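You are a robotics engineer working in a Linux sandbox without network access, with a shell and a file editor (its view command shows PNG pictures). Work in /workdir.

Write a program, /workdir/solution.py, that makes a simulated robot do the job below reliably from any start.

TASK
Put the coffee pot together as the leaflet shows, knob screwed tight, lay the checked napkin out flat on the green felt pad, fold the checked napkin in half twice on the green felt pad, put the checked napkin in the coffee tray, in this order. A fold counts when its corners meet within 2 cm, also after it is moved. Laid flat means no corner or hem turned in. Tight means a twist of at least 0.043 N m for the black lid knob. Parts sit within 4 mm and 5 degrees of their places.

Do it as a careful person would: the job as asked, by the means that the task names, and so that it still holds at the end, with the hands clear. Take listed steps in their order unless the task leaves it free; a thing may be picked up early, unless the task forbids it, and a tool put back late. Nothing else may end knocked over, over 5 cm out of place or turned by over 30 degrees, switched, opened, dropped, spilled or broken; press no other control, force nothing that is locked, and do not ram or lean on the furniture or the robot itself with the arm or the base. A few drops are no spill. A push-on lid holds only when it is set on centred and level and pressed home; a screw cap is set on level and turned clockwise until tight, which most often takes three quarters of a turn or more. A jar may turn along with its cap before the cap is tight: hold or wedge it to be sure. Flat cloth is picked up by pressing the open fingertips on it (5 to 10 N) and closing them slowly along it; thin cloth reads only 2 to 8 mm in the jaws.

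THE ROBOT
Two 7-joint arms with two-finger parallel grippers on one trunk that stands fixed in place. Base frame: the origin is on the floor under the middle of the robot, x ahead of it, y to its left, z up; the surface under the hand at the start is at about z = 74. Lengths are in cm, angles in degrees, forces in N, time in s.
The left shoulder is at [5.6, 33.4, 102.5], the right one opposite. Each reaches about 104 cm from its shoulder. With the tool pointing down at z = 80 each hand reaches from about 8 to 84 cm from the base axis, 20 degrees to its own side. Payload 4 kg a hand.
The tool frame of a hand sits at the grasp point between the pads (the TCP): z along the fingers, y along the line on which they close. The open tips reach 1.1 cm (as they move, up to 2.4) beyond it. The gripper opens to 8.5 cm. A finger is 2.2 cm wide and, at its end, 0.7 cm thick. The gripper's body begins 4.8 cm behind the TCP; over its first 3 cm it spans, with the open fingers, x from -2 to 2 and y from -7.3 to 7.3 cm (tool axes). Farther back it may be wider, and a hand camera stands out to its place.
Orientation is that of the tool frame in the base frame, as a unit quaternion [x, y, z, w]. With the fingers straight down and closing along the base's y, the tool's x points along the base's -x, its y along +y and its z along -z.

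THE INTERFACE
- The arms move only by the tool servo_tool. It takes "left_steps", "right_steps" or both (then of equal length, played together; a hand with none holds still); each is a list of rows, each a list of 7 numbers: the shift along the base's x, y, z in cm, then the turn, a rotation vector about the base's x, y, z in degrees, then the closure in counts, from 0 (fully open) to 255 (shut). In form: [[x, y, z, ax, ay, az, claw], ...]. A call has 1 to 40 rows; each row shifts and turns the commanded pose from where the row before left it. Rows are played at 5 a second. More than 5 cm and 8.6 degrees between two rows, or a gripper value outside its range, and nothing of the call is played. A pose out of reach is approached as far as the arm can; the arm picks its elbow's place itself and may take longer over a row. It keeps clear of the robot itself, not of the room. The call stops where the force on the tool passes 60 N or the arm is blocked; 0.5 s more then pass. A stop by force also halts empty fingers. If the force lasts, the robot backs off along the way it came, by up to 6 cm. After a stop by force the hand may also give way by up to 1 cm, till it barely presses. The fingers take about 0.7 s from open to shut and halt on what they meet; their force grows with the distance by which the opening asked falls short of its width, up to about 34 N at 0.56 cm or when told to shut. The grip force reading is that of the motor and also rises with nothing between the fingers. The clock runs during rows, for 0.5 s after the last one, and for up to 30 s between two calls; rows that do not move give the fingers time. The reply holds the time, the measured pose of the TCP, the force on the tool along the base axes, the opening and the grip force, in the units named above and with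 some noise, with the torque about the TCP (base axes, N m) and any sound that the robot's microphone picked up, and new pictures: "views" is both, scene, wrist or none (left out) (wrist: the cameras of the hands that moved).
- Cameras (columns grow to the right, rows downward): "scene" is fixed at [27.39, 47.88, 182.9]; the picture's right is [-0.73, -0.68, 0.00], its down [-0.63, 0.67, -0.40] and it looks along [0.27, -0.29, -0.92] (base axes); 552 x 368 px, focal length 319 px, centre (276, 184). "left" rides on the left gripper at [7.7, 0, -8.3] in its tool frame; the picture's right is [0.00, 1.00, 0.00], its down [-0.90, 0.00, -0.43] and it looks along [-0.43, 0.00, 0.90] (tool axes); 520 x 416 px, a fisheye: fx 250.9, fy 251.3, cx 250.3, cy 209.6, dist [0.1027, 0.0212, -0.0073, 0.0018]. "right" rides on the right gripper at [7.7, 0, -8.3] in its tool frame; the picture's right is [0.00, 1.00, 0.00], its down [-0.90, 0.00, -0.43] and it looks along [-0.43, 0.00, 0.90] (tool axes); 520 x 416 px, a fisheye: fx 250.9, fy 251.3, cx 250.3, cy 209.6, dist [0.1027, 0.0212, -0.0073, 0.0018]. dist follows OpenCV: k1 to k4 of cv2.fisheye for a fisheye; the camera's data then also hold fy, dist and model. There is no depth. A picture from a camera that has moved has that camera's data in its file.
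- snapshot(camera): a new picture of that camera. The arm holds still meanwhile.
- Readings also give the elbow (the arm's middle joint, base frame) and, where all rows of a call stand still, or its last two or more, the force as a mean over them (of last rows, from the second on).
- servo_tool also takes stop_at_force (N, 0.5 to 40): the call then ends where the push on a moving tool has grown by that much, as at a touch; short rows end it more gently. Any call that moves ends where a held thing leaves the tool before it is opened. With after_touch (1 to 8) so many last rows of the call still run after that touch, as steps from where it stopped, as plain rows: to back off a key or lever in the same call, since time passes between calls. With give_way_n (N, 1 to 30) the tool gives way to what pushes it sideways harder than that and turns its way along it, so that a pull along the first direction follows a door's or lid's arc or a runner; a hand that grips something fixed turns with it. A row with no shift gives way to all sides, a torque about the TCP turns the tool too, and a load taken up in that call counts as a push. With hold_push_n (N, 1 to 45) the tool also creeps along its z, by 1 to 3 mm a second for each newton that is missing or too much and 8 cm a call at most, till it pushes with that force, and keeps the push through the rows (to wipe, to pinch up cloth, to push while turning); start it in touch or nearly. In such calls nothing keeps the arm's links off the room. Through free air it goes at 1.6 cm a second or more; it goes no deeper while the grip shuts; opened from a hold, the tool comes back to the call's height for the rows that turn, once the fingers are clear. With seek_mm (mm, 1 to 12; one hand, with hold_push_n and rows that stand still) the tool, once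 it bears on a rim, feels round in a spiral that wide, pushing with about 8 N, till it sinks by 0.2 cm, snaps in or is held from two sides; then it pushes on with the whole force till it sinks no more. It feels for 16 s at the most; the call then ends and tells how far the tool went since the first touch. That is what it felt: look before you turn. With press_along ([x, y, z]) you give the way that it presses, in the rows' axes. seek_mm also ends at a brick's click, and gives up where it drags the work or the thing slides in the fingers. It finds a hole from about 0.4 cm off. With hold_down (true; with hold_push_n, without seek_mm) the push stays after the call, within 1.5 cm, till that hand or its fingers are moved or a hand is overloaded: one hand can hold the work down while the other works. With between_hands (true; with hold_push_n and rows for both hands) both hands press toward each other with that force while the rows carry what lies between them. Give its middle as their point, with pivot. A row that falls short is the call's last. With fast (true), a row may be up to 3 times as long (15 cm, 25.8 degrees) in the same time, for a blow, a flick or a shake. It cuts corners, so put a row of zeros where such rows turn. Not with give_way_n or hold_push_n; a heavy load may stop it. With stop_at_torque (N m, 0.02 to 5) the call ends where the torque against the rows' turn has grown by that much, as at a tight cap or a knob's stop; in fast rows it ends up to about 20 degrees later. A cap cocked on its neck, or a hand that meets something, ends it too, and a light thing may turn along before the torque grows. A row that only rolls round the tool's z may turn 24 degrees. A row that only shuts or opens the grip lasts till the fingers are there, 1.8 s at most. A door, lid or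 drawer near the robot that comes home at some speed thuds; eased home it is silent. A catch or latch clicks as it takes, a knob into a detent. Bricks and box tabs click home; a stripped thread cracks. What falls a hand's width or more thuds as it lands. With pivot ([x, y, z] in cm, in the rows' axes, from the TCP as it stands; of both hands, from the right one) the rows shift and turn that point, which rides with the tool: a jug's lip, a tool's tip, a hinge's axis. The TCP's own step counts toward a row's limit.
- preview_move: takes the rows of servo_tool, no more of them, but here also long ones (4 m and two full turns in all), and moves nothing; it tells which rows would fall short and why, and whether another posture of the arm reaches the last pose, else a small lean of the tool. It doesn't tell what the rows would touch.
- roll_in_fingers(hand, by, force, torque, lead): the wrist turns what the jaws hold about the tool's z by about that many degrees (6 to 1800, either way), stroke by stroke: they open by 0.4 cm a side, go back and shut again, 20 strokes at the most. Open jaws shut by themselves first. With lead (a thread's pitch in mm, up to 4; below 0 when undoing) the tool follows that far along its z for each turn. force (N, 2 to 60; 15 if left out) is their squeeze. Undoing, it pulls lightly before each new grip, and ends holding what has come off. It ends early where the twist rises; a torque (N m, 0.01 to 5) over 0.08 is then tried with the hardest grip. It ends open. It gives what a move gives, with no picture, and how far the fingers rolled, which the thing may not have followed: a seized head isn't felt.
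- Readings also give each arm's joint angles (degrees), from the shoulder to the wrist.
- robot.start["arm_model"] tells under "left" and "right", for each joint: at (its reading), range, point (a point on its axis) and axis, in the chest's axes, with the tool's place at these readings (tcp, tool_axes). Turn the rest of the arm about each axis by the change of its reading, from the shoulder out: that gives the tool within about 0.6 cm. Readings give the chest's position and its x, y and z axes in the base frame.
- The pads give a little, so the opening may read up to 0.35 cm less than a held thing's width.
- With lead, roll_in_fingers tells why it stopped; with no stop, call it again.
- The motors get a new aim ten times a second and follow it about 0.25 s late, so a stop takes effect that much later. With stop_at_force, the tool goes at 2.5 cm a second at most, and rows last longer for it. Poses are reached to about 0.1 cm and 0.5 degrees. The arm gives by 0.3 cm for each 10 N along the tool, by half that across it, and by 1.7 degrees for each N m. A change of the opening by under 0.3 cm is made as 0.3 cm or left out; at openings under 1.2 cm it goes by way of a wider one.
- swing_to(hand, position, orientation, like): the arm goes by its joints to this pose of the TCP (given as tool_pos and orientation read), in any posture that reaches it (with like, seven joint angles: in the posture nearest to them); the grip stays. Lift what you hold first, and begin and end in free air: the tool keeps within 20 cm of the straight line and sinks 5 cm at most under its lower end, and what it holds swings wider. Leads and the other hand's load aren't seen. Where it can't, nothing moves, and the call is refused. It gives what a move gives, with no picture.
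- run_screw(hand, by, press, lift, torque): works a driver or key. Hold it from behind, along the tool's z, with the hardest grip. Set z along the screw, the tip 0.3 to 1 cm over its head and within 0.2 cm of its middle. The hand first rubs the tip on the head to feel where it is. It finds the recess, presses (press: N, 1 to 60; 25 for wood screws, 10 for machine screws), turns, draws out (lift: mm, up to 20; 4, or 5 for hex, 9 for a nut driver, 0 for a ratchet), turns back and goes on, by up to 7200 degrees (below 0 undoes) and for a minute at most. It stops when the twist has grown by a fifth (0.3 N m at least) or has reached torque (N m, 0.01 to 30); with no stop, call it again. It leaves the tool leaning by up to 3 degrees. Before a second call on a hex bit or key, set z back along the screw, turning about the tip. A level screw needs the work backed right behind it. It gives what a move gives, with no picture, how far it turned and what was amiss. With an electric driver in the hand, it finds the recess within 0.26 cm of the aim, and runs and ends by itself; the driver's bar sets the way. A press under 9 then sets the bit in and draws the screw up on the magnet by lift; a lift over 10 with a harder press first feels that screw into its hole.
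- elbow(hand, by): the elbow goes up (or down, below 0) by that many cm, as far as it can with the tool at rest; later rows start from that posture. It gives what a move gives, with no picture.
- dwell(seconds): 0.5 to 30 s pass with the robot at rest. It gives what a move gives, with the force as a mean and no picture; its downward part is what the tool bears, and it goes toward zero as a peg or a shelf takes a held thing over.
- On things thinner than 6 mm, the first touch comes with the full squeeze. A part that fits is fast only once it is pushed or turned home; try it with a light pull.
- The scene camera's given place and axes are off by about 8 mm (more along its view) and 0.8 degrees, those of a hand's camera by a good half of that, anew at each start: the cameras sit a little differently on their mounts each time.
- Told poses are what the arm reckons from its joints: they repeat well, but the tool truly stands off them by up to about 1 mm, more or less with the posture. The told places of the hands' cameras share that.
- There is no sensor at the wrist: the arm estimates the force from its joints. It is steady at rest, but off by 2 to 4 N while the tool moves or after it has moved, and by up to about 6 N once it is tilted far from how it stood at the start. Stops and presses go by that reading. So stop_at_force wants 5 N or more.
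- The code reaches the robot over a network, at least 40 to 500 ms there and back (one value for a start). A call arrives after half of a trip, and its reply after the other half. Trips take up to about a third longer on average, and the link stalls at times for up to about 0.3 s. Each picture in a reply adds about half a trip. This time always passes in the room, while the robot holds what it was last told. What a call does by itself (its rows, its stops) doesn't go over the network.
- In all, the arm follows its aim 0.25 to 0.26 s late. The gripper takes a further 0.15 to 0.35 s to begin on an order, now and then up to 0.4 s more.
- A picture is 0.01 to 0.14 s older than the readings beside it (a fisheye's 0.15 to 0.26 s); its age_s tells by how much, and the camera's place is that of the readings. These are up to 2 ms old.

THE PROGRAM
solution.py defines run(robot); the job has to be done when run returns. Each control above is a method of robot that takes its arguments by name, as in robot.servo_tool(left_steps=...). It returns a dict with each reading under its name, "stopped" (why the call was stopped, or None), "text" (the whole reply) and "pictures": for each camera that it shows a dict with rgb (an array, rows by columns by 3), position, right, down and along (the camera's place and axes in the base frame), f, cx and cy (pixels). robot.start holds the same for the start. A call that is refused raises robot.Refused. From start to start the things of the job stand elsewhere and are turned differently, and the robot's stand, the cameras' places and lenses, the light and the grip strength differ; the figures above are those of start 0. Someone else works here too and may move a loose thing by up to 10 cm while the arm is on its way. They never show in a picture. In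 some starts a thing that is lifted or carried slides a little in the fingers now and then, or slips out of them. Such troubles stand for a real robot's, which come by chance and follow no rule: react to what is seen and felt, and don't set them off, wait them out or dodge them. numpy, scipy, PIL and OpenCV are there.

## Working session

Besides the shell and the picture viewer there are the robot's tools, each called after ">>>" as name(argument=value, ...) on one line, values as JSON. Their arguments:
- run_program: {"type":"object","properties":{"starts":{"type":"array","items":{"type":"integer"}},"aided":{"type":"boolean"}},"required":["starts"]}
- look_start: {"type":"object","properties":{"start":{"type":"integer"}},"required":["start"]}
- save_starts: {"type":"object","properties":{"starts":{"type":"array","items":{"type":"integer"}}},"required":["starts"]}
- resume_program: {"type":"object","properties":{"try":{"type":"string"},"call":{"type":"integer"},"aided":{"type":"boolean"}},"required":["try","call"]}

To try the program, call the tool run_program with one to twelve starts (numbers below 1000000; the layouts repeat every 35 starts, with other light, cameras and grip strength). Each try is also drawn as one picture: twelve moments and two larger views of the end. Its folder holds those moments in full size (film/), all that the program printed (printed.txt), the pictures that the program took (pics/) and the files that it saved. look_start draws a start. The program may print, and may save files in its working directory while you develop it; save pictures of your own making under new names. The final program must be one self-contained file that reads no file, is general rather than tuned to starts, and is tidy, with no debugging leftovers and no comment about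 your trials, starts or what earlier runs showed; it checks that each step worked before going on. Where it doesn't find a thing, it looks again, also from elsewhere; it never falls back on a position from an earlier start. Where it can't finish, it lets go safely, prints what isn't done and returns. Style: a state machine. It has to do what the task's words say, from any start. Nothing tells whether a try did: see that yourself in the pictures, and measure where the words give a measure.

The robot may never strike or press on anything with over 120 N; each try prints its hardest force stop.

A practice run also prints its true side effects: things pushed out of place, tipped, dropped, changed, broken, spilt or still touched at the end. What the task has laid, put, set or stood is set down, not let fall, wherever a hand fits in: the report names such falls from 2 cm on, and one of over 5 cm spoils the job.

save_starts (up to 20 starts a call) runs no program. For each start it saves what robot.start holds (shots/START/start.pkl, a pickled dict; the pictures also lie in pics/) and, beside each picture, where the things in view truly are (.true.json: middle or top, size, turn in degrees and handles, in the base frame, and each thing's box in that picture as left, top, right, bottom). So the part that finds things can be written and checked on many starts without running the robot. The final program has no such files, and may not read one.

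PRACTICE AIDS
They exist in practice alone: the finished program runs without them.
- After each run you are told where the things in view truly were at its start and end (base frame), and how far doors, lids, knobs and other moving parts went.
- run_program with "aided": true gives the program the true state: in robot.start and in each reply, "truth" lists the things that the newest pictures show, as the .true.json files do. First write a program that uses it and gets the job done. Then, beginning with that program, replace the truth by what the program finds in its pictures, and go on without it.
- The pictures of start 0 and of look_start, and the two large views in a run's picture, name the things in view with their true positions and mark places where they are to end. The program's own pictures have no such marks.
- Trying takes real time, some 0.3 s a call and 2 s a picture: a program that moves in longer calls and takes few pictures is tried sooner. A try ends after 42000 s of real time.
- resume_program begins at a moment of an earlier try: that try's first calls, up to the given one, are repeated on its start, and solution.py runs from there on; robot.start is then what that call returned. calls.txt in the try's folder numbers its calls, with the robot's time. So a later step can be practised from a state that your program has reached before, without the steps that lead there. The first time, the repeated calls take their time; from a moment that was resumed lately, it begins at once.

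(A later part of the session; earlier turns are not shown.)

```bash
cd /workdir && cat src/a_geom.py src/b_view.py src/c_arm.py src/d_table.py
```

```text
"""Puts the coffee pot together, then spreads, folds and stows the checked napkin.

Lengths are in cm, angles in degrees, forces in N, all in the robot's base frame.
The file runs from the ground up: geometry, cameras, arms, perception, and last the
state machine that does the job.
"""
import contextlib
import itertools
from collections import Counter, namedtuple

import cv2
import numpy as np
from scipy import ndimage
from scipy.optimize import least_squares
from scipy.spatial.transform import Rotation

TABLE = 74.0
PAD_TOP = TABLE + 0.4
TABLE_MARGIN = 2.3  # between the table's near edge and the pad
UP = np.array([0.0, 0.0, 1.0])


# ---------------------------------------------------------------- geometry

def norm(v):
    return np.linalg.norm(v, axis=-1)


def unit(v):
    v = np.asarray(v, float)
    return v / (norm(v)[..., None] + 1e-12)


def heading(angle):
    """Unit vector(s) in the plane."""
    return np.stack([np.cos(np.radians(angle)), np.sin(np.radians(angle))], -1)


def bearing(v):
    v = np.asarray(v, float)
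    return np.degrees(np.arctan2(v[..., 1], v[..., 0]))


def wrap(angle, period=360.0):
    return (angle + period / 2) % period - period / 2


def at(xy, z):
    """The point(s) over xy at height z."""
    xy = np.asarray(xy, float)[..., :2]
    return np.concatenate([xy, np.broadcast_to(z, xy.shape[:-1])[..., None]], -1)


def turn(rotvec):
    return Rotation.from_rotvec(rotvec, degrees=True).as_matrix()


def rotvec_of(matrix):
    return Rotation.from_matrix(matrix).as_rotvec(degrees=True)


def attitude(yaw, lean=(0.0, 0.0)):
    """Tool axes with the camera toward yaw and the fingers swung from straight down by lean."""
    return turn([lean[1], -lean[0], 0.0]) @ turn(UP * yaw) @ np.diag([1.0, -1.0, -1.0])


def yaw_and_lean(axes):
    """Inverse of attitude."""
    lean = unit(axes[:2, 2]) * np.degrees(np.arccos(np.clip(-axes[2, 2], -1, 1)))
    return float(bearing(turn([-lean[1], lean[0], 0.0]) @ axes[:, 0])), lean


# ---------------------------------------------------------------- the hand and its camera

OPEN, SHUT = 8.53, 0.0
CAMERA_AT = np.array([7.7, 0.0, -8.3])

Goal = namedtuple("Goal", "pos axes gap", defaults=(None, None, None))


def tip_length(gap):
    """How far the fingertips reach beyond the TCP: they swing on links of 5.7 cm."""
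    return 2.4 - 5.715 + np.sqrt(5.715 ** 2 - (gap / 2 - 0.62) ** 2)


def box_points(xs, ys, zs, count=3):
    return np.array(list(itertools.product(*(np.linspace(*span, count) for span in (xs, ys, zs)))))


def gripper_solids(gap, count=3):
    """Convex pieces of the gripper as points in the tool frame: body, fingertips, fingers and links."""
    half, tip = gap / 2, tip_length(gap)
    solids = [box_points((-3.2, 3.2), (-4.0, 4.0), (-12.0, -7.0), count)]
    for side in ([1, 1, 1], [1, -1, 1]):
        knuckle = box_points((-1.5, 1.5), (half, half + 3.0), (tip - 5.8, tip - 4.2), count)
        solids += [side * box_points((-1.1, 1.1), (half, half + 0.8), (tip - 4.0, tip), count),
                   side * np.r_[box_points((-1.1, 1.1), (half, half + 1.4), (tip - 2.5, tip - 1.5), count), knuckle],
                   side * np.r_[box_points((-2.0, 2.0), (0.6, 6.8), (-9.5, -8.0), count), knuckle]]
    return solids


class View:
    """A picture from a hand's fisheye camera, with the correction of that camera's mount."""

    def __init__(self, picture, arm):
        self.rgb = np.ascontiguousarray(picture["rgb"], np.uint8)
        self.focal = np.array([picture["f"], picture["fy"]])
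        self.middle = np.array([picture["cx"], picture["cy"]]) - 0.5
        self.lens = np.r_[np.array(picture["dist"])[::-1], 1.0]
        u, _, v = np.linalg.svd(np.c_[picture["right"], picture["down"], picture["along"]])
        self.told = np.array(picture["position"], float), u @ v
        self.tool = Goal(arm.pos, arm.axes, arm.gap)
        self.remount(arm.mount)
        self.mask_hand(4 if arm.mount.any() else 20)

    def remount(self, mount):
        """mount: shift (cm) and turn (degrees) of the camera from its told place, in its own axes."""
        origin, axes = self.told
        self.origin, self.axes = origin + axes @ mount[:3], axes @ turn(mount[3:])

    def mask_hand(self, margin):
        """Marks the pixels that show the room and not the camera's own gripper."""
        self.free = np.zeros(self.rgb.shape[:2], np.uint8)
        cv2.circle(self.free, tuple(map(int, self.middle)), int(1.17 * self.focal[0]), 1, -1)
        for solid in gripper_solids(self.tool.gap, 4):
            hull = cv2.convexHull(self.project(self.tool.pos + solid @ self.tool.axes.T).astype(np.int32))
            cv2.fillConvexPoly(self.free, hull, 0)
            cv2.polylines(self.free, [hull], True, 0, 2 * margin)

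    def project(self, points):
        local = (np.asarray(points, float) - self.origin) @ self.axes
        off_axis = norm(local[..., :2]) + 1e-9
        angle = np.minimum(np.arctan2(off_axis, local[..., 2]), 1.5)
        radius = angle * np.polyval(self.lens, angle ** 2)
        return local[..., :2] * (radius / off_axis)[..., None] * self.focal + self.middle

    def rays(self, pixels):
        flat = (np.asarray(pixels, float) - self.middle) / self.focal
        angles = np.linspace(0, 1.5, 1500)
        angle = np.interp(norm(flat), angles * np.polyval(self.lens, angles ** 2), angles)
        return np.concatenate([unit(flat) * np.sin(angle)[..., None], np.cos(angle)[..., None]], -1) @ self.axes.T

    def on_plane(self, pixels, z):
        rays = self.rays(pixels)
        return self.origin + rays * ((z - self.origin[2]) / rays[..., 2])[..., None]

    def colours(self, points):
        """The colours at a two-dimensional array of points, and which of them are in sight."""
        pixels = self.project(points).astype(np.float32)
        rgb = cv2.remap(self.rgb.astype(np.float32), pixels, None, cv2.INTER_LINEAR, borderMode=cv2.BORDER_REPLICATE)
        return rgb, cv2.remap(self.free, pixels, None, cv2.INTER_NEAREST) > 0


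class Chart:
    """A square raster over the table: rows run along x, columns along y."""

    def __init__(self, centre, half, cell):
        self.cell = cell
        self.corner = np.asarray(centre, float)[:2] - half
        self.xy = self.place(np.moveaxis(np.indices((int(2 * half / cell) + 1,) * 2), 0, -1))

    def place(self, index):
        return self.corner + np.asarray(index) * self.cell

    def read(self, layer, xy):
        """A layer's values at the given places; zero beyond the chart."""
        index = (np.asarray(xy)[..., :2] - self.corner) / self.cell
        values = ndimage.map_coordinates(np.asarray(layer, np.float32), index.reshape(-1, 2).T, order=1)
        return values.reshape(index.shape[:-1])

    def blur(self, layer, sigma):
        return cv2.GaussianBlur(np.asarray(layer, np.float32), (0, 0), sigma / self.cell)

    def depth(self, mask):
        """How far inside the mask each cell lies."""
        return self.cell * cv2.distanceTransform(mask.astype(np.uint8), cv2.DIST_L2, 5)

    def peak(self, layer):
        index = np.unravel_index(np.argmax(layer), layer.shape)
        return self.place(index), float(layer[index])


def lightness(rgb):
    return np.log(rgb.mean(-1) + 15)


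def blueness(rgb):
    return (rgb[..., 2] - rgb[..., 0]) / (rgb[..., 2] + rgb[..., 0] + 30)


def greenness(rgb):
    return (rgb[..., 1] - np.maximum(rgb[..., 0], rgb[..., 2] * 0.9)) / (rgb[..., 1] + 20)


def redness(rgb):
    return (rgb[..., 0] + rgb[..., 2] - 2 * rgb[..., 1]) / (rgb.sum(-1) + 45)


def yellowness(rgb):
    return (rgb[..., 1] - rgb[..., 2]) / (rgb[..., 1] + rgb[..., 2] + 30)


def largest(mask):
    labels, count = ndimage.label(mask)
    return labels == 1 + np.argmax(np.bincount(labels.ravel(), minlength=2)[1:]) if count else mask


def falling_edges(view, points, outward, reach, feature, least):
    """Pixels where the feature drops most along short lines through the points, and which lines have one."""
    offsets = np.linspace(-reach, reach, 41)
    rgb, seen = view.colours(points[:, None] + offsets[:, None] * outward[:, None])
    pixel = norm(points.mean(0) - view.origin) / view.focal[0]
    sigma = max(0.8 * pixel / (offsets[1] - offsets[0]), 0.7)
    drop = -2.5 * sigma * ndimage.gaussian_filter1d(feature(rgb), sigma, axis=1, order=1, mode="nearest")
    best = np.argmax(drop[:, 1:-1], 1) + 1
    before, top, after = (drop[np.arange(len(best)), best + k] for k in (-1, 0, 1))
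    fine = best + np.clip(0.5 * (after - before) / np.maximum(2 * top - before - after, 1e-9), -1, 1)
    found = seen.all(1) & (top > least) & (top >= before) & (top >= after)
    return view.project(points + np.interp(fine, range(41), offsets)[:, None] * outward), found


# ---------------------------------------------------------------- arms

WRIST_AND_CAMERA = np.concatenate([box_points((5.0, 10.3), (-2.5, 2.5), (-13.0, -7.0)),
                                   box_points((4.0, 8.0), (-4.5, 4.5), (-22.0, -15.0))]
                                  + [at(4.6 * heading(np.arange(0, 360, 45)), z) for z in range(-35, -10, 4)])


class Trouble(Exception):
    """A step did not go as planned."""


def counts(gap):
    return float(np.clip(255 * (1 - gap / OPEN), 0, 255))


class Arm:
    """One arm's latest readings, and what it can reach."""

    def __init__(self, name, start):
        self.name = name
        self.side = 1 if name == "left" else -1
        model = start["arm_model"][name]
        joints = np.array(model["point"], float)
        self.shoulder = np.array(start["chest position"]) + at(joints[0], joints[1][2])
        self.upper, self.fore = norm(joints[3] - joints[1]), norm(joints[5] - joints[3])
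        self.hand = norm(np.array(model["tcp"]) - joints[5])
        self.mount = np.zeros(6)
        self.read(start)
        self.asked_gap = self.gap if start[name + "_grip_force"] < 5 else SHUT

    def read(self, reply):
        self.pos = np.array(reply[self.name + "_tool_pos"], float)
        self.axes = Rotation.from_quat(reply[self.name + "_orientation"]).as_matrix()
        self.force = np.array(reply[self.name + "_contact_force"], float)
        self.torque = np.array(reply[self.name + "_torque"], float)
        self.gap = reply[self.name + "_finger_gap"]
        self.joints = np.array(reply[self.name + "_joint angles"], float)

    @property
    def goal(self):
        return Goal(self.pos, self.axes, self.asked_gap)

    def outward(self, point):
        return unit(np.asarray(point)[:2] - self.shoulder[:2])

    def unwound(self, yaw, pos):
        """The same yaw, within the half turn that the wrist has on either side."""
        middle = bearing(self.outward(pos))
        return middle + wrap(yaw - middle)

    def forearm(self, goal):
        """Where elbow and wrist are at the goal, with the elbow up."""
        wrist = goal.pos - self.hand * goal.axes[:, 2]
        span = wrist - self.shoulder
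        along = (norm(span) ** 2 + self.upper ** 2 - self.fore ** 2) / (2 * norm(span))
        lift = np.cross(unit(span), unit(np.cross(UP, span)))
        return self.shoulder + along * unit(span) + np.sqrt(max(self.upper ** 2 - along ** 2, 0)) * lift, wrist

    def slack(self, goal):
        """Margin to the arm's nearest limit; 3 degrees count as 1 cm."""
        elbow, wrist = self.forearm(goal)
        span = wrist - self.shoulder
        forearm = unit(wrist - elbow) @ goal.axes
        bend, roll = np.degrees(np.arccos(np.clip(forearm[2], -1, 1))), abs(bearing(forearm))
        return min(self.upper + self.fore - 0.5 - norm(span), norm(span) - 26, norm(span[:2]) - 18,
                   (113 - bend) / 3, (bend - 12) / 3, (165 - roll) / 3)

    def outline(self, goal, load=None):
        """Points on forearm and hand at the goal, and on the load, which is given in the tool frame."""
        local = np.concatenate(gripper_solids(goal.gap) + [WRIST_AND_CAMERA] + ([] if load is None else [load]))
        forearm = np.linspace(*self.forearm(goal), 7)[:, None] + 4.5 * np.r_[np.eye(3), -np.eye(3)]
        return np.r_[goal.pos + local @ goal.axes.T, forearm.reshape(-1, 3)]

    def within_reach(self, goal):
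        """The goal, drawn in toward the shoulder if the arm is too short for it."""
        span = goal.pos - self.hand * goal.axes[:, 2] - self.shoulder
        level = np.sqrt(max((self.upper + self.fore - 1.0) ** 2 - span[2] ** 2, 0))
        return goal._replace(pos=goal.pos - at(unit(span[:2]), 0) * max(norm(span[:2]) - level, 0))


def goals_between(arm, start, goal, count):
    """Even steps from one full goal to another, turning the way that the wrist allows."""
    ends = []
    for end in (start, goal):
        yaw, lean = yaw_and_lean(end.axes)
        ends.append(np.r_[end.pos, arm.unwound(yaw, end.pos), lean, end.gap])
    return [Goal(step[:3], attitude(step[3], step[4:6]), step[6]) for step in np.linspace(*ends, count + 1)]


def rows_between(arm, start, goal, count):
    return [[*map(float, then.pos - now.pos), *map(float, rotvec_of(then.axes @ now.axes.T)), counts(then.gap)]
            for now, then in itertools.pairwise(goals_between(arm, start, goal, count))]


class Room:
    """What the hands must keep clear of: upright cylinders, the leaflet behind the pad and the tray's walls."""

    def __init__(self):
        self.pad = self.tray = None
        self.posts = {}

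    def ground(self, xy):
        return PAD_TOP if self.pad.beyond(xy) < 0 else TABLE

    def clearance(self, points, ignore=()):
        least = 10.0
        for name, posts in self.posts.items():
            for xy, radius, top in () if name in ignore else posts:
                aside, above = norm(points[:, :2] - xy[:2]) - radius, points[:, 2] - top
                least = min(least, np.maximum(aside, above).min())
        if self.pad is not None:
            x, y, z = (points - at(self.pad.centre, TABLE)).T
            least = min(least, np.max([25 + 0.35 * z - x, np.abs(y - 18) - 30, z - 27], 0).min())
        if self.tray is not None and "tray" not in ignore:
            least = min(least, np.maximum(np.abs(self.tray.beyond(points) + 0.3) - 0.3, points[:, 2] - TRAY_RIM).min())
        return least


class Rig:
    """The robot's controls, in terms of goals in the base frame."""

    def __init__(self, robot):
        self.robot = robot
        self.room = Room()
        self.left, self.right = self.arms = Arm("left", robot.start), Arm("right", robot.start)

    def other(self, arm):
        return self.right if arm is self.left else self.left

    def call(self, control, **arguments):
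        reply = getattr(self.robot, control)(**arguments)
        for arm in self.arms:
            arm.read(reply)
        return reply

    def play(self, rows, **options):
        """Plays {arm: rows}; returns why the robot stopped early, or None."""
        for first in range(0, len(next(iter(rows.values()))), 40):
            batch = {arm: own[first:first + 40] for arm, own in rows.items()}
            reply = self.call("servo_tool", **{arm.name + "_steps": own for arm, own in batch.items()}, **options)
            for arm, own in batch.items():
                arm.asked_gap = OPEN * (1 - own[-1][6] / 255)
            if reply["stopped"]:
                return reply["stopped"]
        return None

    def move(self, paths, step=4.5, rest=0, **options):
        """Leads each arm of {arm: goals} through its goals, in step; what a goal leaves out stays."""
        now = {arm: arm.goal for arm in paths}
        rows = {arm: [] for arm in paths}
        for goals in zip(*paths.values()):
            then = {arm: Goal(*(old if new is None else new for old, new in zip(now[arm], goal)))
                    for arm, goal in zip(paths, goals)}
            trial = np.concatenate([rows_between(arm, now[arm], then[arm], 4) for arm in paths])
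            count = int(4 * max(norm(trial[:, :3]).max() / step, norm(trial[:, 3:6]).max() / 8.0)) + 1
            for arm in paths:
                rows[arm] += rows_between(arm, now[arm], then[arm], count)
            now = then
        for arm in paths:
            rows[arm] += [[0.0] * 6 + [counts(now[arm].gap)]] * rest
        stopped = self.play(rows, **options)
        if not stopped and any(norm(arm.pos - now[arm].pos) > 1.0 for arm in paths):
            return "the move fell short"
        return stopped

    def go(self, paths, **options):
        """A move that has to arrive."""
        stopped = self.move(paths, **options)
        if stopped:
            raise Trouble(stopped)

    def settle(self, arm, goal, step=1.0):
        """Ends exactly at the goal: after a push, the first move is off by what the arm gave."""
        for _ in range(3):
            self.move({arm: [goal]}, step=step, rest=1)
            if norm(arm.pos - goal.pos) < 0.12:
                break

    def route(self, arm, goal, load=None, ignore=()):
        """Goals that lead up, across and down to the goal, as low as what stands between allows."""
        def margin(here):
            return min(self.room.clearance(arm.outline(here, load), ignore), arm.slack(here) + 2, 2.0)

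        def worst(start, end):
            return min(map(margin, goals_between(arm, start, end, 5 + int(norm(end.pos - start.pos) / 3))))

        start = arm.goal
        if margin(goal) > 0.3 and arm.slack(goal) > -0.6:
            for height in min(start.pos[2], goal.pos[2]) + np.arange(0, 40, 3.0):
                first, second = (arm.within_reach(end._replace(pos=at(end.pos, max(end.pos[2], height))))
                                 for end in (start, goal))
                if (worst(first, second) > max(min(margin(start), margin(goal)) - 0.3, 0.3)
                        and worst(start, first) > min(margin(start) - 0.3, 0.5) and worst(second, goal) > 0.3):
                    return [first, second, goal]
        raise Trouble("no clear way for the %s hand" % arm.name)

    def travel(self, arm, goal, load=None, ignore=(), step=4.5):
        self.go({arm: self.route(arm, goal, load, ignore)}, step=step, rest=2)

    def look(self, arm, goal):
        self.travel(arm, arm.within_reach(goal))
        return self.picture(arm)

    def grip(self, arm, gap):
        return self.play({arm: [[0.0] * 6 + [counts(gap)]]})

    def swing(self, arm, goal):
        """Goes by the joints to the goal, with the elbow up and the wrist in the middle of its range."""
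        self.call("swing_to", hand=arm.name, position=[float(c) for c in goal.pos],
                  orientation=[float(c) for c in Rotation.from_matrix(goal.axes).as_quat()],
                  like=[0, 10, 0, 90, 0, 60, 0])

    def picture(self, arm):
        return View(self.robot.snapshot(camera=arm.name)["pictures"][arm.name], arm)


def viewpoint(target, distance, yaw=0.0, lean=None):
    """A goal that shows the target in the middle of the part of the picture that the fingers leave free."""
    axes = attitude(yaw, 14 * heading(yaw) if lean is None else lean)
    sight = np.array([-np.sin(np.radians(14)), 0.0, np.cos(np.radians(14))])
    return Goal(target - axes @ (CAMERA_AT + distance * sight), axes, OPEN)


# ---------------------------------------------------------------- the pad and the tray

class Rectangle(namedtuple("Rectangle", "centre yaw size")):
    """An upright rectangle on the table; size is along yaw and across it."""

    @classmethod
    def around(cls, xy):
        centre, size, yaw = cv2.minAreaRect(np.asarray(xy, np.float32))
        swapped = round((yaw - wrap(yaw, 90)) / 90) % 2
        return cls(np.array(centre), wrap(yaw, 90), np.array(size[::-1] if swapped else size))

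    @property
    def axes(self):
        return heading(np.array([self.yaw, self.yaw + 90]))

    def place(self, local):
        return self.centre + np.asarray(local) @ self.axes

    @property
    def corners(self):
        return self.place(self.size / 2 * np.array([[-1, -1], [1, -1], [1, 1], [-1, 1]]))

    def beyond(self, xy):
        """How far places lie outside; negative inside."""
        return (np.abs((np.asarray(xy)[..., :2] - self.centre) @ self.axes.T) - self.size / 2).max(-1)

    def sides(self, count):
        """Points along the four sides, and the outward direction at each."""
        normals = np.repeat(heading(np.arange(4) * 90), count, 0)
        along = np.tile(np.linspace(-0.88, 0.88, count), 4)[:, None] * normals[:, ::-1]
        return self.place((normals + along) * self.size / 2), normals @ self.axes


def find_pad(view):
    """The green patch on the table, roughly, or None."""
    chart = Chart(view.on_plane(view.middle, PAD_TOP), 60, 0.4)
    rgb, seen = view.colours(at(chart.xy, PAD_TOP))
    green = largest(chart.depth(seen & (chart.blur(greenness(rgb), 0.4) > 0.1)) > 1.0)
    if green.sum() * chart.cell ** 2 < 300:
        return None
    return Rectangle.around(chart.xy[chart.depth(~green) < 1.0])


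def calibrate(views, pad):
    """Fits a camera's mount and the pad to the pad's edges as seen with the hand turned several ways.

    Returns the mount, the pad and the typical misfit.
    """
    def rectangle(state):
        return Rectangle(state[6:8], state[8], state[9:])

    def misfit(state, edges):
        gaps = []
        for view, pixels in zip(views, edges):
            view.remount(state[:6])
            gaps.append(rectangle(state).beyond(view.on_plane(pixels, PAD_TOP)))
        return np.concatenate(gaps + [0.1 * state[:6]])

    state = np.r_[np.zeros(6), pad.centre, pad.yaw, pad.size]
    for reach in (2.0, 1.0, 0.7):
        points, outward = rectangle(state).sides(40)
        edges = []
        for view in views:
            view.remount(state[:6])
            pixels, found = falling_edges(view, at(points, PAD_TOP), at(outward, 0), reach,
                                          lambda rgb: rgb[..., 1] - rgb[..., 0], 6)
            beside, _ = view.colours(at(points[:, None] + outward[:, None] * [[-reach], [reach]], PAD_TOP))
            edges.append(pixels[found & (greenness(beside[:, 0]) > 0.08) & (blueness(beside[:, 1]) < 0.1)])
        fit = least_squares(misfit, state, args=(edges,), loss="cauchy", f_scale=reach / 8)
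        state = fit.x
    return state[:6], rectangle(state), np.median(np.abs(fit.fun)) if len(fit.fun) > 150 else np.inf


TRAY_SIZE, TRAY_RIM, TRAY_FLOOR = np.array([22.5, 21.0]), TABLE + 3.0, TABLE + 0.5


def find_tray(view, centre, pad):
    """The tray, known by its light, narrow rim around wood yellower than the table; None if it is not in sight."""
    chart = Chart(centre, 36, 0.2)
    rgb, seen = view.colours(at(chart.xy, TRAY_RIM))
    seen &= pad.beyond(chart.xy) > 0
    light = lightness(rgb)
    ridge = seen * np.tanh((chart.blur(light, 0.15) - chart.blur(light, 0.7)) / 0.06)
    yellow = seen * np.tanh((yellowness(rgb) - np.median(yellowness(rgb)[seen])) / 0.05)
    best, best_value = None, 0.0
    for yaw in range(-90, 90, 2):
        beyond = Rectangle(np.zeros(2), yaw, TRAY_SIZE).beyond(Chart((0, 0), 16, chart.cell).xy)
        rim, floor = np.abs(beyond + 0.3) < 0.25, beyond < 0
        place, value = chart.peak(cv2.filter2D(ridge, -1, rim / rim.sum()) + cv2.filter2D(yellow, -1, floor / floor.sum()))
        if value > best_value:
            best, best_value = Rectangle(place, yaw, TRAY_SIZE), value
    note("tray", best, best_value)
    return best if best_value > 1.2 else None
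```

```bash
cd /workdir && cat src/f_cloth.py src/n_cloth.py src/o_fold.py
```

```text
# ---------------------------------------------------------------- seeing the napkin

SIDE, CHECK, STRIPE = 31.2, 3.9, 1.1
HALO = 0.25  # by which the light cloth outshines the dark felt around it

# A point of the outline: the bearing from it into the cloth, how much it looks like a corner of the napkin
# (0 to 1), and how many of that corner's two hems are striped.
Tip = namedtuple("Tip", "place inward likeness stripes")


class Quadrangle(namedtuple("Quadrangle", "corners hems missing waviness")):
    """Corners, anticlockwise from the near right one; side lengths; how much of each corner's tip is not
    seen; and how far the outline strays from the sides."""

    @property
    def centre(self):
        return self.corners.mean(0)

    @property
    def middles(self):
        return (self.corners + np.roll(self.corners, -1, 0)) / 2

    @property
    def yaw(self):
        return float(wrap(bearing(np.roll(self.corners, -1, 0) - self.corners), 90).mean())


def cloth_mask(chart, rgb, seen, on_pad):
    """The cells that hang together with the napkin's red stripes and are neither felt nor wood; None if none."""
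    rgb = chart.blur(rgb, 0.12)
    red, light = redness(rgb), lightness(rgb)
    stripes = seen & (red - chart.blur(red, 0.9) > 0.012) & (red > np.median(red[seen & ~on_pad]) + 0.03)
    stripes &= largest(chart.depth(~stripes) < 1.7)
    if stripes.sum() * chart.cell ** 2 < 12:
        return None
    away = chart.depth(~stripes)
    felt = on_pad & (greenness(rgb) > 0.5 * np.percentile(np.r_[greenness(rgb)[on_pad & seen], 0.2], 90))
    labels = np.full(seen.shape, cv2.GC_PR_BGD, np.uint8)
    labels[chart.depth(away < 2.2) > 1.9] = cv2.GC_PR_FGD
    labels[chart.depth(away < 2.0) > 2.6] = cv2.GC_FGD
    labels[(away > 5.5) | felt | ~seen] = cv2.GC_BGD
    features = np.clip(np.stack([60 * light - 150, 110 + 600 * yellowness(rgb), 110 + 400 * red], -1), 0, 255)
    cv2.grabCut(features.astype(np.uint8), labels, None, None, None, 3, cv2.GC_INIT_WITH_MASK)
    on_wood = (labels % 2 == 1) & ((away < 1) | (light > np.percentile(light[stripes], 20) - 0.2))
    mask = np.where(on_pad, seen & ~felt & (away < 5.5), on_wood)
    return ndimage.binary_fill_holes(largest(chart.blur(mask, 0.22) > 0.5))


class Cloth:
    """The napkin as one picture shows it from above."""

    def __init__(self, view, centre, room):
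        self.chart = chart = Chart(centre, 34, 0.15)
        ground, pad = at(chart.xy, PAD_TOP + 0.1), room.pad
        rgb, seen = view.colours(ground)
        x, y = np.moveaxis(chart.xy - pad.centre, -1, 0)
        table = (x > -pad.size[0] / 2 - 2) & ((x < 24) | (y < -14))
        clear = (np.abs(room.tray.beyond(chart.xy)) > 1.2) & (chart.depth(chart.blur(blueness(rgb), 0.4) < 0.2) > 1.0)
        self.mask = cloth_mask(chart, rgb, seen & table & clear, pad.beyond(chart.xy) < -0.3)
        if self.mask is None:
            raise Trouble("the napkin is not in sight")
        self.red = redness(rgb)
        self.cells = chart.xy[self.mask]
        self.area, self.centre = len(self.cells) * chart.cell ** 2, self.cells.mean(0)
        self.outline = chart.xy[self.mask & (chart.depth(self.mask) < 1.2 * chart.cell)]
        self.whole = chart.read(chart.depth(seen), self.outline).min() > 0.5

    def tips(self):
        """The points of the outline, sharpest first."""
        reach = 3.0
        disc = norm(Chart((0, 0), reach, self.chart.cell).xy) < reach
        angles = 360 * self.chart.read(cv2.filter2D(self.mask.astype(np.float32), -1, disc / disc.sum()), self.outline)
        tips = []
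        while angles.min() < 155:
            place = self.outline[np.argmin(angles)]
            tips.append(self.match_corner(place, bearing(self.cells[norm(self.cells - place) < 5.5].mean(0) - place)))
            angles[norm(self.outline - place) < 3.5] = 360
        return tips

    def match_corner(self, place, inward):
        """Lays the pattern of each of the napkin's corners, with its two hems, over this point of the outline."""
        cell, before, size, play = 0.25, 4, 42, 12
        along = (np.arange(size) - before + 0.5) * cell
        u, v = np.meshgrid(along, along, indexing="ij")
        body = (np.minimum(u, v) > 0.2) & (u + v > 3)
        hems = np.sign(np.minimum(u, v)) * (np.abs(np.abs(np.minimum(u, v)) - 0.65) < 0.35) * (u + v > 3)
        lines = [(along % CHECK < STRIPE) if striped else (along % CHECK > CHECK - STRIPE) for striped in (0, 1)]
        wide = (np.moveaxis(np.indices((size + play + 6,) * 2), 0, -1) - before - play + 0.5) * cell
        red = np.where(self.mask, np.clip(self.red, *np.percentile(self.red[self.mask], [20, 95])),
                       np.median(self.red[self.mask]))
        best = Tip(place, float(inward), 0.0, 0)
        for angle in inward + np.arange(-24, 25, 3):
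            points = place + wide @ heading(np.array([angle - 45, angle + 45]))
            edges = cv2.matchTemplate(self.chart.read(self.mask, points), np.float32(hems / (hems > 0).sum()), cv2.TM_CCORR)
            patch = self.chart.read(red, points)
            for first, second in itertools.product((0, 1), (0, 1)):
                pattern = np.float32(lines[first][:, None] + 1.0) * np.float32(lines[second] + 1.0)
                match = cv2.matchTemplate(patch, pattern, cv2.TM_CCOEFF_NORMED, mask=body.astype(np.uint8))
                likeness = float((np.nan_to_num(match, posinf=0) * np.maximum(edges, 0)).max())
                if likeness > best.likeness:
                    best = best._replace(likeness=likeness, stripes=first + second)
        return best

    def quadrangle(self):
        """Where the outline's four sides meet if they are drawn on straight, and how the outline departs from them."""
        corners = Rectangle.around(self.outline).corners
        for band in (3.5, 1.5, 0.8):
            corners = np.array([self.meeting_point(corners[k], corners[[k - 1, (k + 1) % 4]], band) for k in range(4)])
        hems = np.roll(corners, -1, 0) - corners
        offsets = self.outline[:, None] - corners
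        off_hem = np.abs(np.einsum("nkd,kd->nk", offsets, heading(bearing(hems) + 90))).min(1)
        between = norm(offsets).min(1) > 4.5
        corners += np.sqrt(2) * HALO * unit(corners.mean(0) - corners)
        return Quadrangle(corners, norm(hems) - 2 * HALO, norm(offsets).min(0), off_hem[between].max(initial=0))

    def meeting_point(self, corner, neighbours, band):
        normals, levels = [], []
        for span in neighbours - corner:
            axes = heading(bearing(span) + np.array([0, 90]))
            along, aside = ((self.outline - corner) @ axes.T).T
            near = (along > 0.11 * norm(span)) & (along < 5 + 0.3 * norm(span)) & (np.abs(aside) < band)
            if near.sum() < 12:
                return corner
            slope, offset = np.polyfit(along[near], aside[near], 1)
            normals.append(axes[1] - slope * axes[0])
            levels.append(normals[-1] @ corner + offset)
        return np.linalg.lstsq(normals, levels)[0]


# A pinch of cloth: the middle between the fingertips, the bearing along which they close, their opening, the roll
# that sets the finger behind that bearing a little lower, how far the wrist is to turn afterward, and the tilts
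# toward the right of that bearing that are allowed.
Nip = namedtuple("Nip", "place across gap roll rotation tilts", defaults=(0.0, 0.0, (0, 12, -12, 24, -24, 36, -36)))

# For each arm, the goal at which it pinches and the goals that follow.
Plan = namedtuple("Plan", "merit pinches paths")


def fingertips_at(point, axes, gap):
    """The goal that has the middle between the fingertips over the point, and their edges at its height."""
    return Goal(point - tip_length(gap) * axes[:, 2] + np.abs(axes[2, :2]) @ [1.1, 0.5] * UP, axes, gap)


class ClothWork(Machine):
    """The moves that the machines which handle the napkin share."""

    def __init__(self, rig):
        super().__init__(rig)
        self.pad = rig.room.pad

    def ease(self, arm, goal):
        """How well a goal suits the arm; below zero it is out of reach or too near something."""
        camera = (goal.pos + WRIST_AND_CAMERA @ goal.axes.T)[:, 2].min() - PAD_TOP
        return min(arm.slack(goal), self.room.clearance(arm.outline(goal)) - 1.0, camera - 1.0, 2.0)

    def apart(self, goals):
        """The room between the two arms at {arm: goal}, beyond what the robot keeps between its links."""
        if len(goals) < 2:
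            return np.inf
        hands = [arm.outline(goal)[::2] for arm, goal in goals.items()]
        links = [np.concatenate([np.linspace(*ends, 12) for ends in itertools.pairwise(
            [arm.shoulder, *arm.forearm(goal), goal.pos - 14 * goal.axes[:, 2]])]) for arm, goal in goals.items()]
        return min(norm(hands[0][:, None] - hands[1]).min() - 1.5, norm(links[0][:, None] - links[1]).min() - 10.7)

    def pinch_options(self, arm, nip, sequel):
        """(merit, path) for each way in which the arm can make the nip and go on to the goals sequel(arm, goal)."""
        ground = min(self.room.ground(nip.place + out * heading(nip.across)) for out in (-2.5, 2.5))
        for yaw, tilt in itertools.product((nip.across - 90, nip.across + 90), nip.tilts):
            lean = tilt * heading(nip.across - 90) + nip.roll * heading(nip.across)
            goal = fingertips_at(at(nip.place, ground + 0.05), attitude(yaw, lean), nip.gap)
            path = [goal, *sequel(arm, goal)]
            ease = min(arm.slack(goal._replace(pos=goal.pos + 3 * UP)), *(self.ease(arm, each) for each in path))
            wound = abs(arm.unwound(yaw, nip.place) + nip.rotation + 15 * arm.side)
            if ease > 0:
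                yield ease - abs(tilt) / 12 - max(wound - 100, 0) / 15, path

    def plan_pinch(self, nips, sequel=lambda arm, goal: []):
        """The easiest Plan that begins with the pinches {arm: nip}; None if there is none."""
        best = None
        choices = itertools.product(*(self.pinch_options(arm, nip, sequel) for arm, nip in nips.items()))
        for merits, paths in sorted((tuple(zip(*choice)) for choice in choices), key=lambda choice: -sum(choice[0])):
            if best and sum(merits) + 4 < best.merit:
                break
            room = min(4, *(self.apart(dict(zip(nips, goals))) for goals in zip(*paths)))
            if room > 0 and (not best or sum(merits) + room > best.merit):
                best = Plan(sum(merits) + room, *({arm: path[part] for arm, path in zip(nips, paths)} for part in (0, slice(1, None))))
        return best

    def holding_goal(self, arm, tips, yaw):
        """The most upright goal with the shut fingertips there that suits the arm."""
        leans = [np.zeros(2)] + [tilt * heading(way) for tilt in (12, 24, 36, 48) for way in range(0, 360, 45)]
        goals = [(norm(lean), fingertips_at(tips, attitude(yaw, lean), SHUT)) for lean in leans]
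        return max(goals, key=lambda option: self.ease(arm, option[1]) - option[0] / 30)[1]

    def hover(self, goals):
        for arm in sorted(goals, key=lambda arm: norm(arm.pos[:2] - self.pad.centre)):
            self.rig.travel(arm, arm.within_reach(goals[arm]._replace(pos=goals[arm].pos + 6 * UP)))

    def pinch(self, goals, stages=1):
        """Presses the open fingertips on the cloth at {arm: goal}, shuts them slowly and lifts a little."""
        self.hover(goals)
        self.rig.move({arm: [goal._replace(pos=goal.pos + UP), goal] for arm, goal in goals.items()})
        for stage in reversed(range(stages)):
            self.slide_fingers({arm: goal.gap * stage / stages for arm, goal in goals.items()}, 7)
        for _ in range(3):
            if not self.rig.move({arm: [Goal(goal.pos + 3 * UP)] for arm, goal in goals.items()}, step=1.5):
                break
        note("pinched", [arm.gap for arm in goals])
        self.check_hold(goals)

    def slide_fingers(self, gaps, push):
        """Brings the fingers to {arm: gap} while they press on the cloth."""
        for _ in range(4):
            rows = {arm: [[0.0, 0.0, -0.001 * bool(k), 0.0, 0.0, 0.0, counts(np.interp(k, [0, 6], [arm.gap, gap]))]
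                          for k in range(9)] for arm, gap in gaps.items()}
            if not self.rig.play(rows, hold_push_n=push):
                break

    def check_hold(self, arms):
        if not all(0.015 < arm.gap < 1.5 for arm in arms):
            raise Trouble("the fingers do not hold the cloth")

    def bear(self, paths, **options):
        """Carries the cloth along {arm: goals}. Cloth that settles in the jaws stops the robot, though it is still held."""
        for _ in range(3):
            stopped = self.rig.move(paths, **options)
            self.check_hold(paths)
            if not stopped:
                return
            if max(norm(arm.force) for arm in paths) > 12:
                break
            paths = {arm: path[int(np.argmin([norm(goal.pos - arm.pos) for goal in path])):] for arm, path in paths.items()}
            paths = {arm: path[-min(map(len, paths.values())):] for arm, path in paths.items()}
        raise Trouble(stopped)

    def release(self, arms, onward=np.zeros(2)):
        """Opens the fingers, with the lower one staying where it is, sweeps them onward and draws them back."""
        paths = {}
        for arm in arms:
            opened = arm.pos + 1.3 * arm.axes[2, 1] * arm.axes[:, 1]
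            swept = opened + at(onward, 0)
            clear = swept - 4.5 * arm.axes[:, 2]
            paths[arm] = [arm.within_reach(Goal(pos, arm.axes, 2.8)) for pos in [opened] * 3 + [swept, clear, clear + 3 * UP]]
        for _ in range(3):
            if not self.rig.move(paths, step=1.5):
                break

    def look_at_cloth(self, centre, distance=42):
        self.park(self.rig.left)
        view = self.rig.look(self.rig.right, viewpoint(at(centre - [0.1 * distance, 0], PAD_TOP), distance, 0, (8, 0)))
        return Cloth(view, centre, self.room)

    def recover(self):
        for arm in self.rig.arms:
            self.free_hand(arm)
        for arm in self.rig.arms:
            self.park(arm)
        return self.begin


class Spreading(ClothWork):
    """Lifts the napkin by ever better points and lays it out again, until it lies flat on the pad."""

    duty = "laying the napkin out flat on the pad"
    patience = 24

    def __init__(self, rig):
        super().__init__(rig)
        self.expected = self.pad.centre + [-5, -28]
        self.cloth = self.shape = self.plan = None
        self.misses = self.ironed = 0
        self.areas = []
        self.chance = np.random.default_rng(0)

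    def nip_at(self, tip):
        """A pinch of the very tip, with one finger beside the cloth; after a miss, with both fingers on it."""
        inside, gap, roll = ((1.7, 4.2, 3.0), (3.2, 3.6, 0.0), (1.4, 5.0, 2.0), (4.2, 5.0, 0.0))[self.misses % 4]
        return Nip(tip.place + inside * heading(tip.inward), tip.inward, gap, roll)

    def worth(self, one, other):
        """How good two tips are to lift the napkin by: best are the two ends of one hem."""
        span = other.place - one.place
        beside = np.mean((self.cloth.cells - one.place) @ heading(bearing(span) + 90) > 0)
        beside = min(beside, 1 - beside)
        if not 17 < norm(span) < 38 or beside > 0.3:
            return -np.inf
        corners = np.clip((np.array([one.likeness, other.likeness]) - 0.3) / 0.45, 0, 1)
        one_hem = corners.min() * (abs(one.stripes - other.stripes) == 1)
        return (corners.sum() + 0.5 * one_hem - 1.5 * beside + min(norm(span), 30) / 30 + 0.3 * abs(unit(span)[1])
                - (one.place[0] + other.place[0]) / 400 + 0.2 * self.misses * self.chance.normal())

    def plan_lay(self, one, other):
        """The pinches of two tips, and how far each hand then turns for the napkin to trail toward the robot."""
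        for left, right in sorted(((one, other), (other, one)), key=lambda pair: -pair[0].place[1]):
            swing = wrap(90 - bearing(left.place - right.place))
            turned_over = (self.cloth.centre - right.place) @ heading(-swing) > 0
            nips = {self.rig.left: self.nip_at(left), self.rig.right: self.nip_at(right)}
            rotations = {arm: swing - turned_over * np.clip(2 * wrap(nip.across + swing), -80, 80) for arm, nip in nips.items()}
            nips = {arm: nip._replace(rotation=rotations[arm]) for arm, nip in nips.items()}
            if abs(swing) < 115 and (plan := self.plan_pinch(nips)):
                note("plan", swing, turned_over)
                return plan.pinches, rotations
        return None

    # The states.

    def begin(self):
        return self.assess

    def assess(self):
        self.cloth = cloth = self.look_at_cloth(self.expected)
        astray = norm(cloth.centre - self.expected)
        self.expected = cloth.centre
        if astray > (15 if cloth.whole else 4):
            return self.assess
        self.shape = shape = cloth.quadrangle()
        note("CLOTH area", cloth.area, "open", TRUTH.get("checked napkin", {}).get("lies_open"), shape.hems, shape.missing, shape.waviness, TRUTH.get("checked napkin", {}).get("own_corners"))
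        if np.abs(shape.hems - SIDE).max() < 1.5 and shape.waviness < 1.6 and shape.missing.max() < 3.5:
            if self.pad.beyond(shape.corners).max() > -1.3 or abs(shape.yaw) > 5:
                return self.square_up
            if self.ironed and shape.missing.max() < 0.9 and shape.waviness < 1.0:
                return None
            if self.ironed < 2:
                return self.iron
        self.ironed = 0
        self.areas.append(cloth.area)
        stuck = len(self.areas) > 2 and max(self.areas[-2:]) < min(self.areas[-3] + 40, 0.7 * SIDE ** 2)
        if cloth.area > 0.31 * SIDE ** 2 and not stuck:
            pairs = [(self.worth(*pair), pair) for pair in itertools.combinations(cloth.tips(), 2)]
            for worth, pair in sorted(pairs, key=lambda option: -option[0]):
                self.plan = np.isfinite(worth) and self.plan_lay(*pair)
                if self.plan:
                    note("PAIR", min(t.likeness for t in pair) > .55, *pair)
                    return self.lay_by_two
        self.areas.clear()
        return self.lay_by_one

    def lay_by_one(self):
        """Hangs the napkin from one tip, which undoes its tangles, and draws it out along the pad."""
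        arm = self.rig.right
        for tip in sorted(self.cloth.tips(), key=lambda tip: -max(tip.likeness, 0.5) + (self.misses > 1) * self.chance.normal()):
            rotation = wrap(-90 - tip.inward, 180)
            if plan := self.plan_pinch({arm: self.nip_at(tip)._replace(rotation=rotation)}):
                break
        else:
            raise Trouble("no tip of the napkin is within reach")
        note("ONE", tip)
        self.misses += 1
        self.pinch(plan.pinches)
        yaw = yaw_and_lean(arm.axes)[0] + rotation
        end = at(self.pad.centre + [-3, 14], PAD_TOP + 1)
        way = [at(tip.place, PAD_TOP + 36), end + [0, -45, 46], end + [0, -22, 23], end]
        self.bear({arm: [self.holding_goal(arm, tips, yaw) for tips in way[:2]]}, rest=3)
        self.bear({arm: [self.holding_goal(arm, tips, yaw) for tips in way[2:]]}, step=3.5)
        self.release([arm])
        self.expected, self.misses = end[:2] + [0, -18], 0
        return self.assess

    def lay_by_two(self):
        """Hangs the napkin from two tips, pulls it taut, and draws it onto the pad over the table's edge."""
        def abreast(*stations):
            return {arm: [self.holding_goal(arm, at(self.pad.centre + [x, arm.side * width / 2 - 0.7], PAD_TOP + z), yaws[arm])
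                          for x, z in stations] for arm in goals}

        def reached():
            return norm(np.subtract(*(arm.pos + tip_length(SHUT) * arm.axes[:, 2] for arm in goals)))

        rig, (goals, rotations) = self.rig, self.plan
        self.misses += 1
        self.pinch(goals)
        self.expected = self.pad.centre
        yaws = {arm: arm.unwound(yaw_and_lean(arm.axes)[0], arm.pos) for arm in goals}
        middle = (rig.left.pos + rig.right.pos) / 2
        width, edge = max(reached() - 2, 17), -self.pad.size[0] / 2 - TABLE_MARGIN
        self.bear({arm: [arm.within_reach(Goal(at(0.95 * arm.pos + 0.05 * middle, PAD_TOP + 14), arm.axes))] for arm in goals})
        yaws = {arm: np.clip(yaw + rotations[arm] + 15 * arm.side, -135, 135) - 15 * arm.side for arm, yaw in yaws.items()}
        self.bear(abreast((-8, 37)), rest=2)
        rig.move({rig.right: [Goal(rig.right.pos + [0, width - 42, 0])]}, step=0.4, stop_at_force=7)
        width = reached() - 0.6
        note("STRETCH", width + 0.6, rig.left.force, rig.right.force)
        self.check_hold(goals)
        self.bear(abreast((edge - 4, 36), (edge - 4, 19)), step=3, rest=3)
        self.bear(abreast((edge + 14, 7), (13.5, 1)), step=2.5)
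        self.release(goals)
        self.misses = 0
        return self.assess

    def square_up(self):
        """Presses lightly with both hands, and so slides the napkin straight and to the middle of the pad."""
        rig, shape = self.rig, self.shape
        paths = {}
        for arm in rig.arms:
            poses = np.linspace([*shape.centre, shape.yaw], [*self.pad.centre + [0, -1], self.pad.yaw], 4)
            paths[arm] = [fingertips_at(at(pose[:2] + 10 * arm.side * heading(pose[2] + 90), PAD_TOP + 0.15),
                                        attitude(pose[2]), SHUT) for pose in poses]
        self.hover({arm: path[0] for arm, path in paths.items()})
        rig.move({arm: [Goal(path[0].pos + UP), path[0]] for arm, path in paths.items()})
        rig.move({arm: [path[0]] * 3 + path for arm, path in paths.items()}, step=0.8, hold_push_n=3)
        rig.move({arm: [Goal(arm.pos + 5 * UP)] for arm in paths})
        self.expected = self.pad.centre
        return self.assess

    def iron(self):
        """Strokes each corner out toward its tip, while the other hand pins the napkin near the opposite corner."""
        centre = self.shape.centre
        for diagonal in ([3, 1], [2, 0]):
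            paths = {}
            for arm, corner in zip(self.rig.arms, self.shape.corners[diagonal]):
                inward = unit(centre - corner)
                goal = self.holding_goal(arm, at(corner, PAD_TOP), wrap(bearing(inward) + 90, 180))
                pin = [(7, 1.5), (7, -0.25), (7, -0.25), (7, -0.25), (7, 1.5)]
                stroke = [(7, 1.5), (7, 0.15), (-1.5, 0.15), (-1.5, 3), (7, 3)]
                paths[arm] = [goal._replace(pos=goal.pos + at(inside * inward, height))
                              for inside, height in (pin + stroke if arm.side > 0 else stroke + pin)]
            self.hover({arm: path[1] for arm, path in paths.items()})
            self.rig.move(paths, step=1.5)
        self.ironed += 1
        return self.assess


class Folding(ClothWork):
    """Halves the napkin twice: pinched up along its middle it hangs doubled, and is laid down so.

    The folds come to lie on the right and on the far side, so that the corner where they meet points to the tray.
    """

    duty = "folding the napkin twice"

    def plan_halving(self, middles, fold, way):
        """Lifts the napkin by the middles {arm: place} of two sides, and lays it along the bearing way up to the place fold."""
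        def sequel(arm, goal):
            end = fold + swing[:2, :2] @ (nips[arm].place - centre)
            return [arm.within_reach(Goal(goal.pos + 12 * UP, goal.axes, SHUT))] + [
                fingertips_at(at(end - back * heading(way), PAD_TOP + height), swing @ goal.axes, SHUT)
                for back, height in ((24, 16.5), (23.5, 15), (14.5, 11.7), (2.5, 0.6))]

        centre = np.mean(list(middles.values()), 0)
        across = way - wrap(way + 90 - bearing(np.subtract(*middles.values())), 180)
        swing = turn((way - across) * UP)
        nips = {arm: Nip(middle + 2.7 * unit(centre - middle), across, 5.3) for arm, middle in middles.items()}
        hanging = fold - 24 * heading(way) + np.linspace(-0.5, 0.5, 15)[:, None] * (swing[:2, :2] @ np.subtract(*middles.values()))
        return self.plan_pinch(nips, sequel) if self.room.clearance(at(hanging, PAD_TOP + 5)) > 3 else None

    def halve(self, middles, layings):
        """Carries out the easiest of the layings (fold, way), with either hand at either middle."""
        options = [(plan, way) for fold, way in layings for arms in itertools.permutations(self.rig.arms)
                   if (plan := self.plan_halving(dict(zip(arms, middles)), fold, way))]
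        if not options:
            raise Trouble("the napkin's middle is out of reach")
        plan, way = max(options, key=lambda option: option[0].merit)
        note("PLAN", way, plan.merit, [(a.name, np.r_[yaw_and_lean(g.axes)].round()) for a, g in plan.pinches.items()])
        self.pinch(plan.pinches, 3)
        self.bear({arm: path[:2] for arm, path in plan.paths.items()}, step=1.5, rest=4)
        shot(self.rig, self.rig.left, "hang")
        self.bear({arm: path[2:] for arm, path in plan.paths.items()}, step=1.5)
        shot(self.rig, self.rig.left, "down")
        self.release(plan.paths, 3 * heading(way))

    def strips(self):
        """The places on the pad where the halved napkin may be laid."""
        for yaw, ahead, aside in itertools.product((0, 8, -8, 16, -16), (-2.5, -0.5), (-9, -6.5, -4)):
            strip = Rectangle(self.pad.place([ahead, aside]), yaw, np.array([SIDE, SIDE / 2]))
            if self.pad.beyond(strip.corners).max() < -0.4:
                yield strip

    # The states.

    def begin(self):
        return self.fold_once

    def fold_once(self):
        shape = self.look_at_cloth(self.pad.centre).quadrangle()
        report("FLAT", shape)
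        self.halve(shape.middles[[3, 1]], [(strip.place([0, -SIDE / 4]), strip.yaw - 90) for strip in self.strips()])
        return self.fold_twice

    def fold_twice(self):
        shape = self.look_at_cloth(self.pad.place([-1, -6])).quadrangle()
        report("FOLD1", shape)
        self.halve(shape.middles[[2, 0]], [(self.pad.place([8, -6]), 0)])
        return self.check

    def check(self):
        report("FOLD2", self.look_at_cloth(self.pad.place([0, -6]), 28).quadrangle())


class Stowing(ClothWork):
    """Tows the folded napkin by the corner where its folds meet: over the table, over the rim and into the tray."""

    duty = "putting the napkin in the tray"

    def __init__(self, rig):
        super().__init__(rig)
        self.arm = rig.right

    def tow_path(self, goal, outward, final):
        """Goals from this one, with the held corner pointing outward, to the tray's corner at the bearing final."""
        tray, start = self.room.tray, (goal.pos + tip_length(goal.gap) * goal.axes[:, 2])[:2]
        end = tray.centre + 8.8 * heading(final)
        yaw, lean = yaw_and_lean(goal.axes)
        last_lean = yaw_and_lean(self.holding_goal(self.arm, at(end, TRAY_FLOOR + 0.6), yaw + final - outward).axes)[1]
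        controls = np.array([start, start + 8 * heading(outward), tray.centre - 25 * heading(final), end])
        tail, path = start - 9 * heading(outward), []
        for share in np.linspace(0, 1, 17)[1:]:
            place = np.array([1, 3, 3, 1]) * share ** np.arange(4) * (1 - share) ** np.arange(3, -1, -1) @ controls
            tail = place - 9 * unit(place - tail)
            axes = attitude(yaw + bearing(place - tail) - outward, lean + share * (last_lean - lean))
            path.append(fingertips_at(at(place, TABLE + np.interp(tray.beyond(place), [6, 14], [5.5, 3])), axes, SHUT))
        return path + [fingertips_at(at(end, TRAY_FLOOR + 0.6), axes, SHUT)]

    # The states.

    def begin(self):
        return self.tow

    def tow(self):
        arm = self.arm
        self.sight_tray(self.room.tray.centre)
        shape = self.look_at_cloth(self.pad.place([0, -6]), 28).quadrangle()
        outward, tray = shape.yaw - 45, self.room.tray
        final = wrap(tray.yaw + 45 + 42, 90) - 42
        nip = Nip(shape.corners[1] - 3 * heading(outward), outward + 90, 3.6, rotation=final - outward, tilts=(0, 12, 24))
        plan = self.plan_pinch({arm: nip}, lambda arm, goal: self.tow_path(goal, outward, final))
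        if not plan:
            raise Trouble("the tray is out of reach")
        note("PLAN", final, plan.merit, [np.r_[yaw_and_lean(g.axes)].round() for g in (plan.pinches[arm], plan.paths[arm][-1])])
        self.pinch(plan.pinches, 2)
        self.bear({arm: plan.paths[arm][:-1]}, step=1.5)
        shot(self.rig, arm, "towed")
        self.rig.look(self.rig.left, viewpoint(at(tray.centre, TABLE), 60, -60, 42 * heading(-60)))
        self.bear({arm: plan.paths[arm][-1:]}, step=1)
        self.release([arm])
        return self.check

    def check(self):
        self.raise_hand(self.arm, 8)
        self.park(self.rig.left)
        self.sight_tray(self.room.tray.centre)
        c = NAP(); note("TRAY", norm(c[:, None] - c).max(), c)
```

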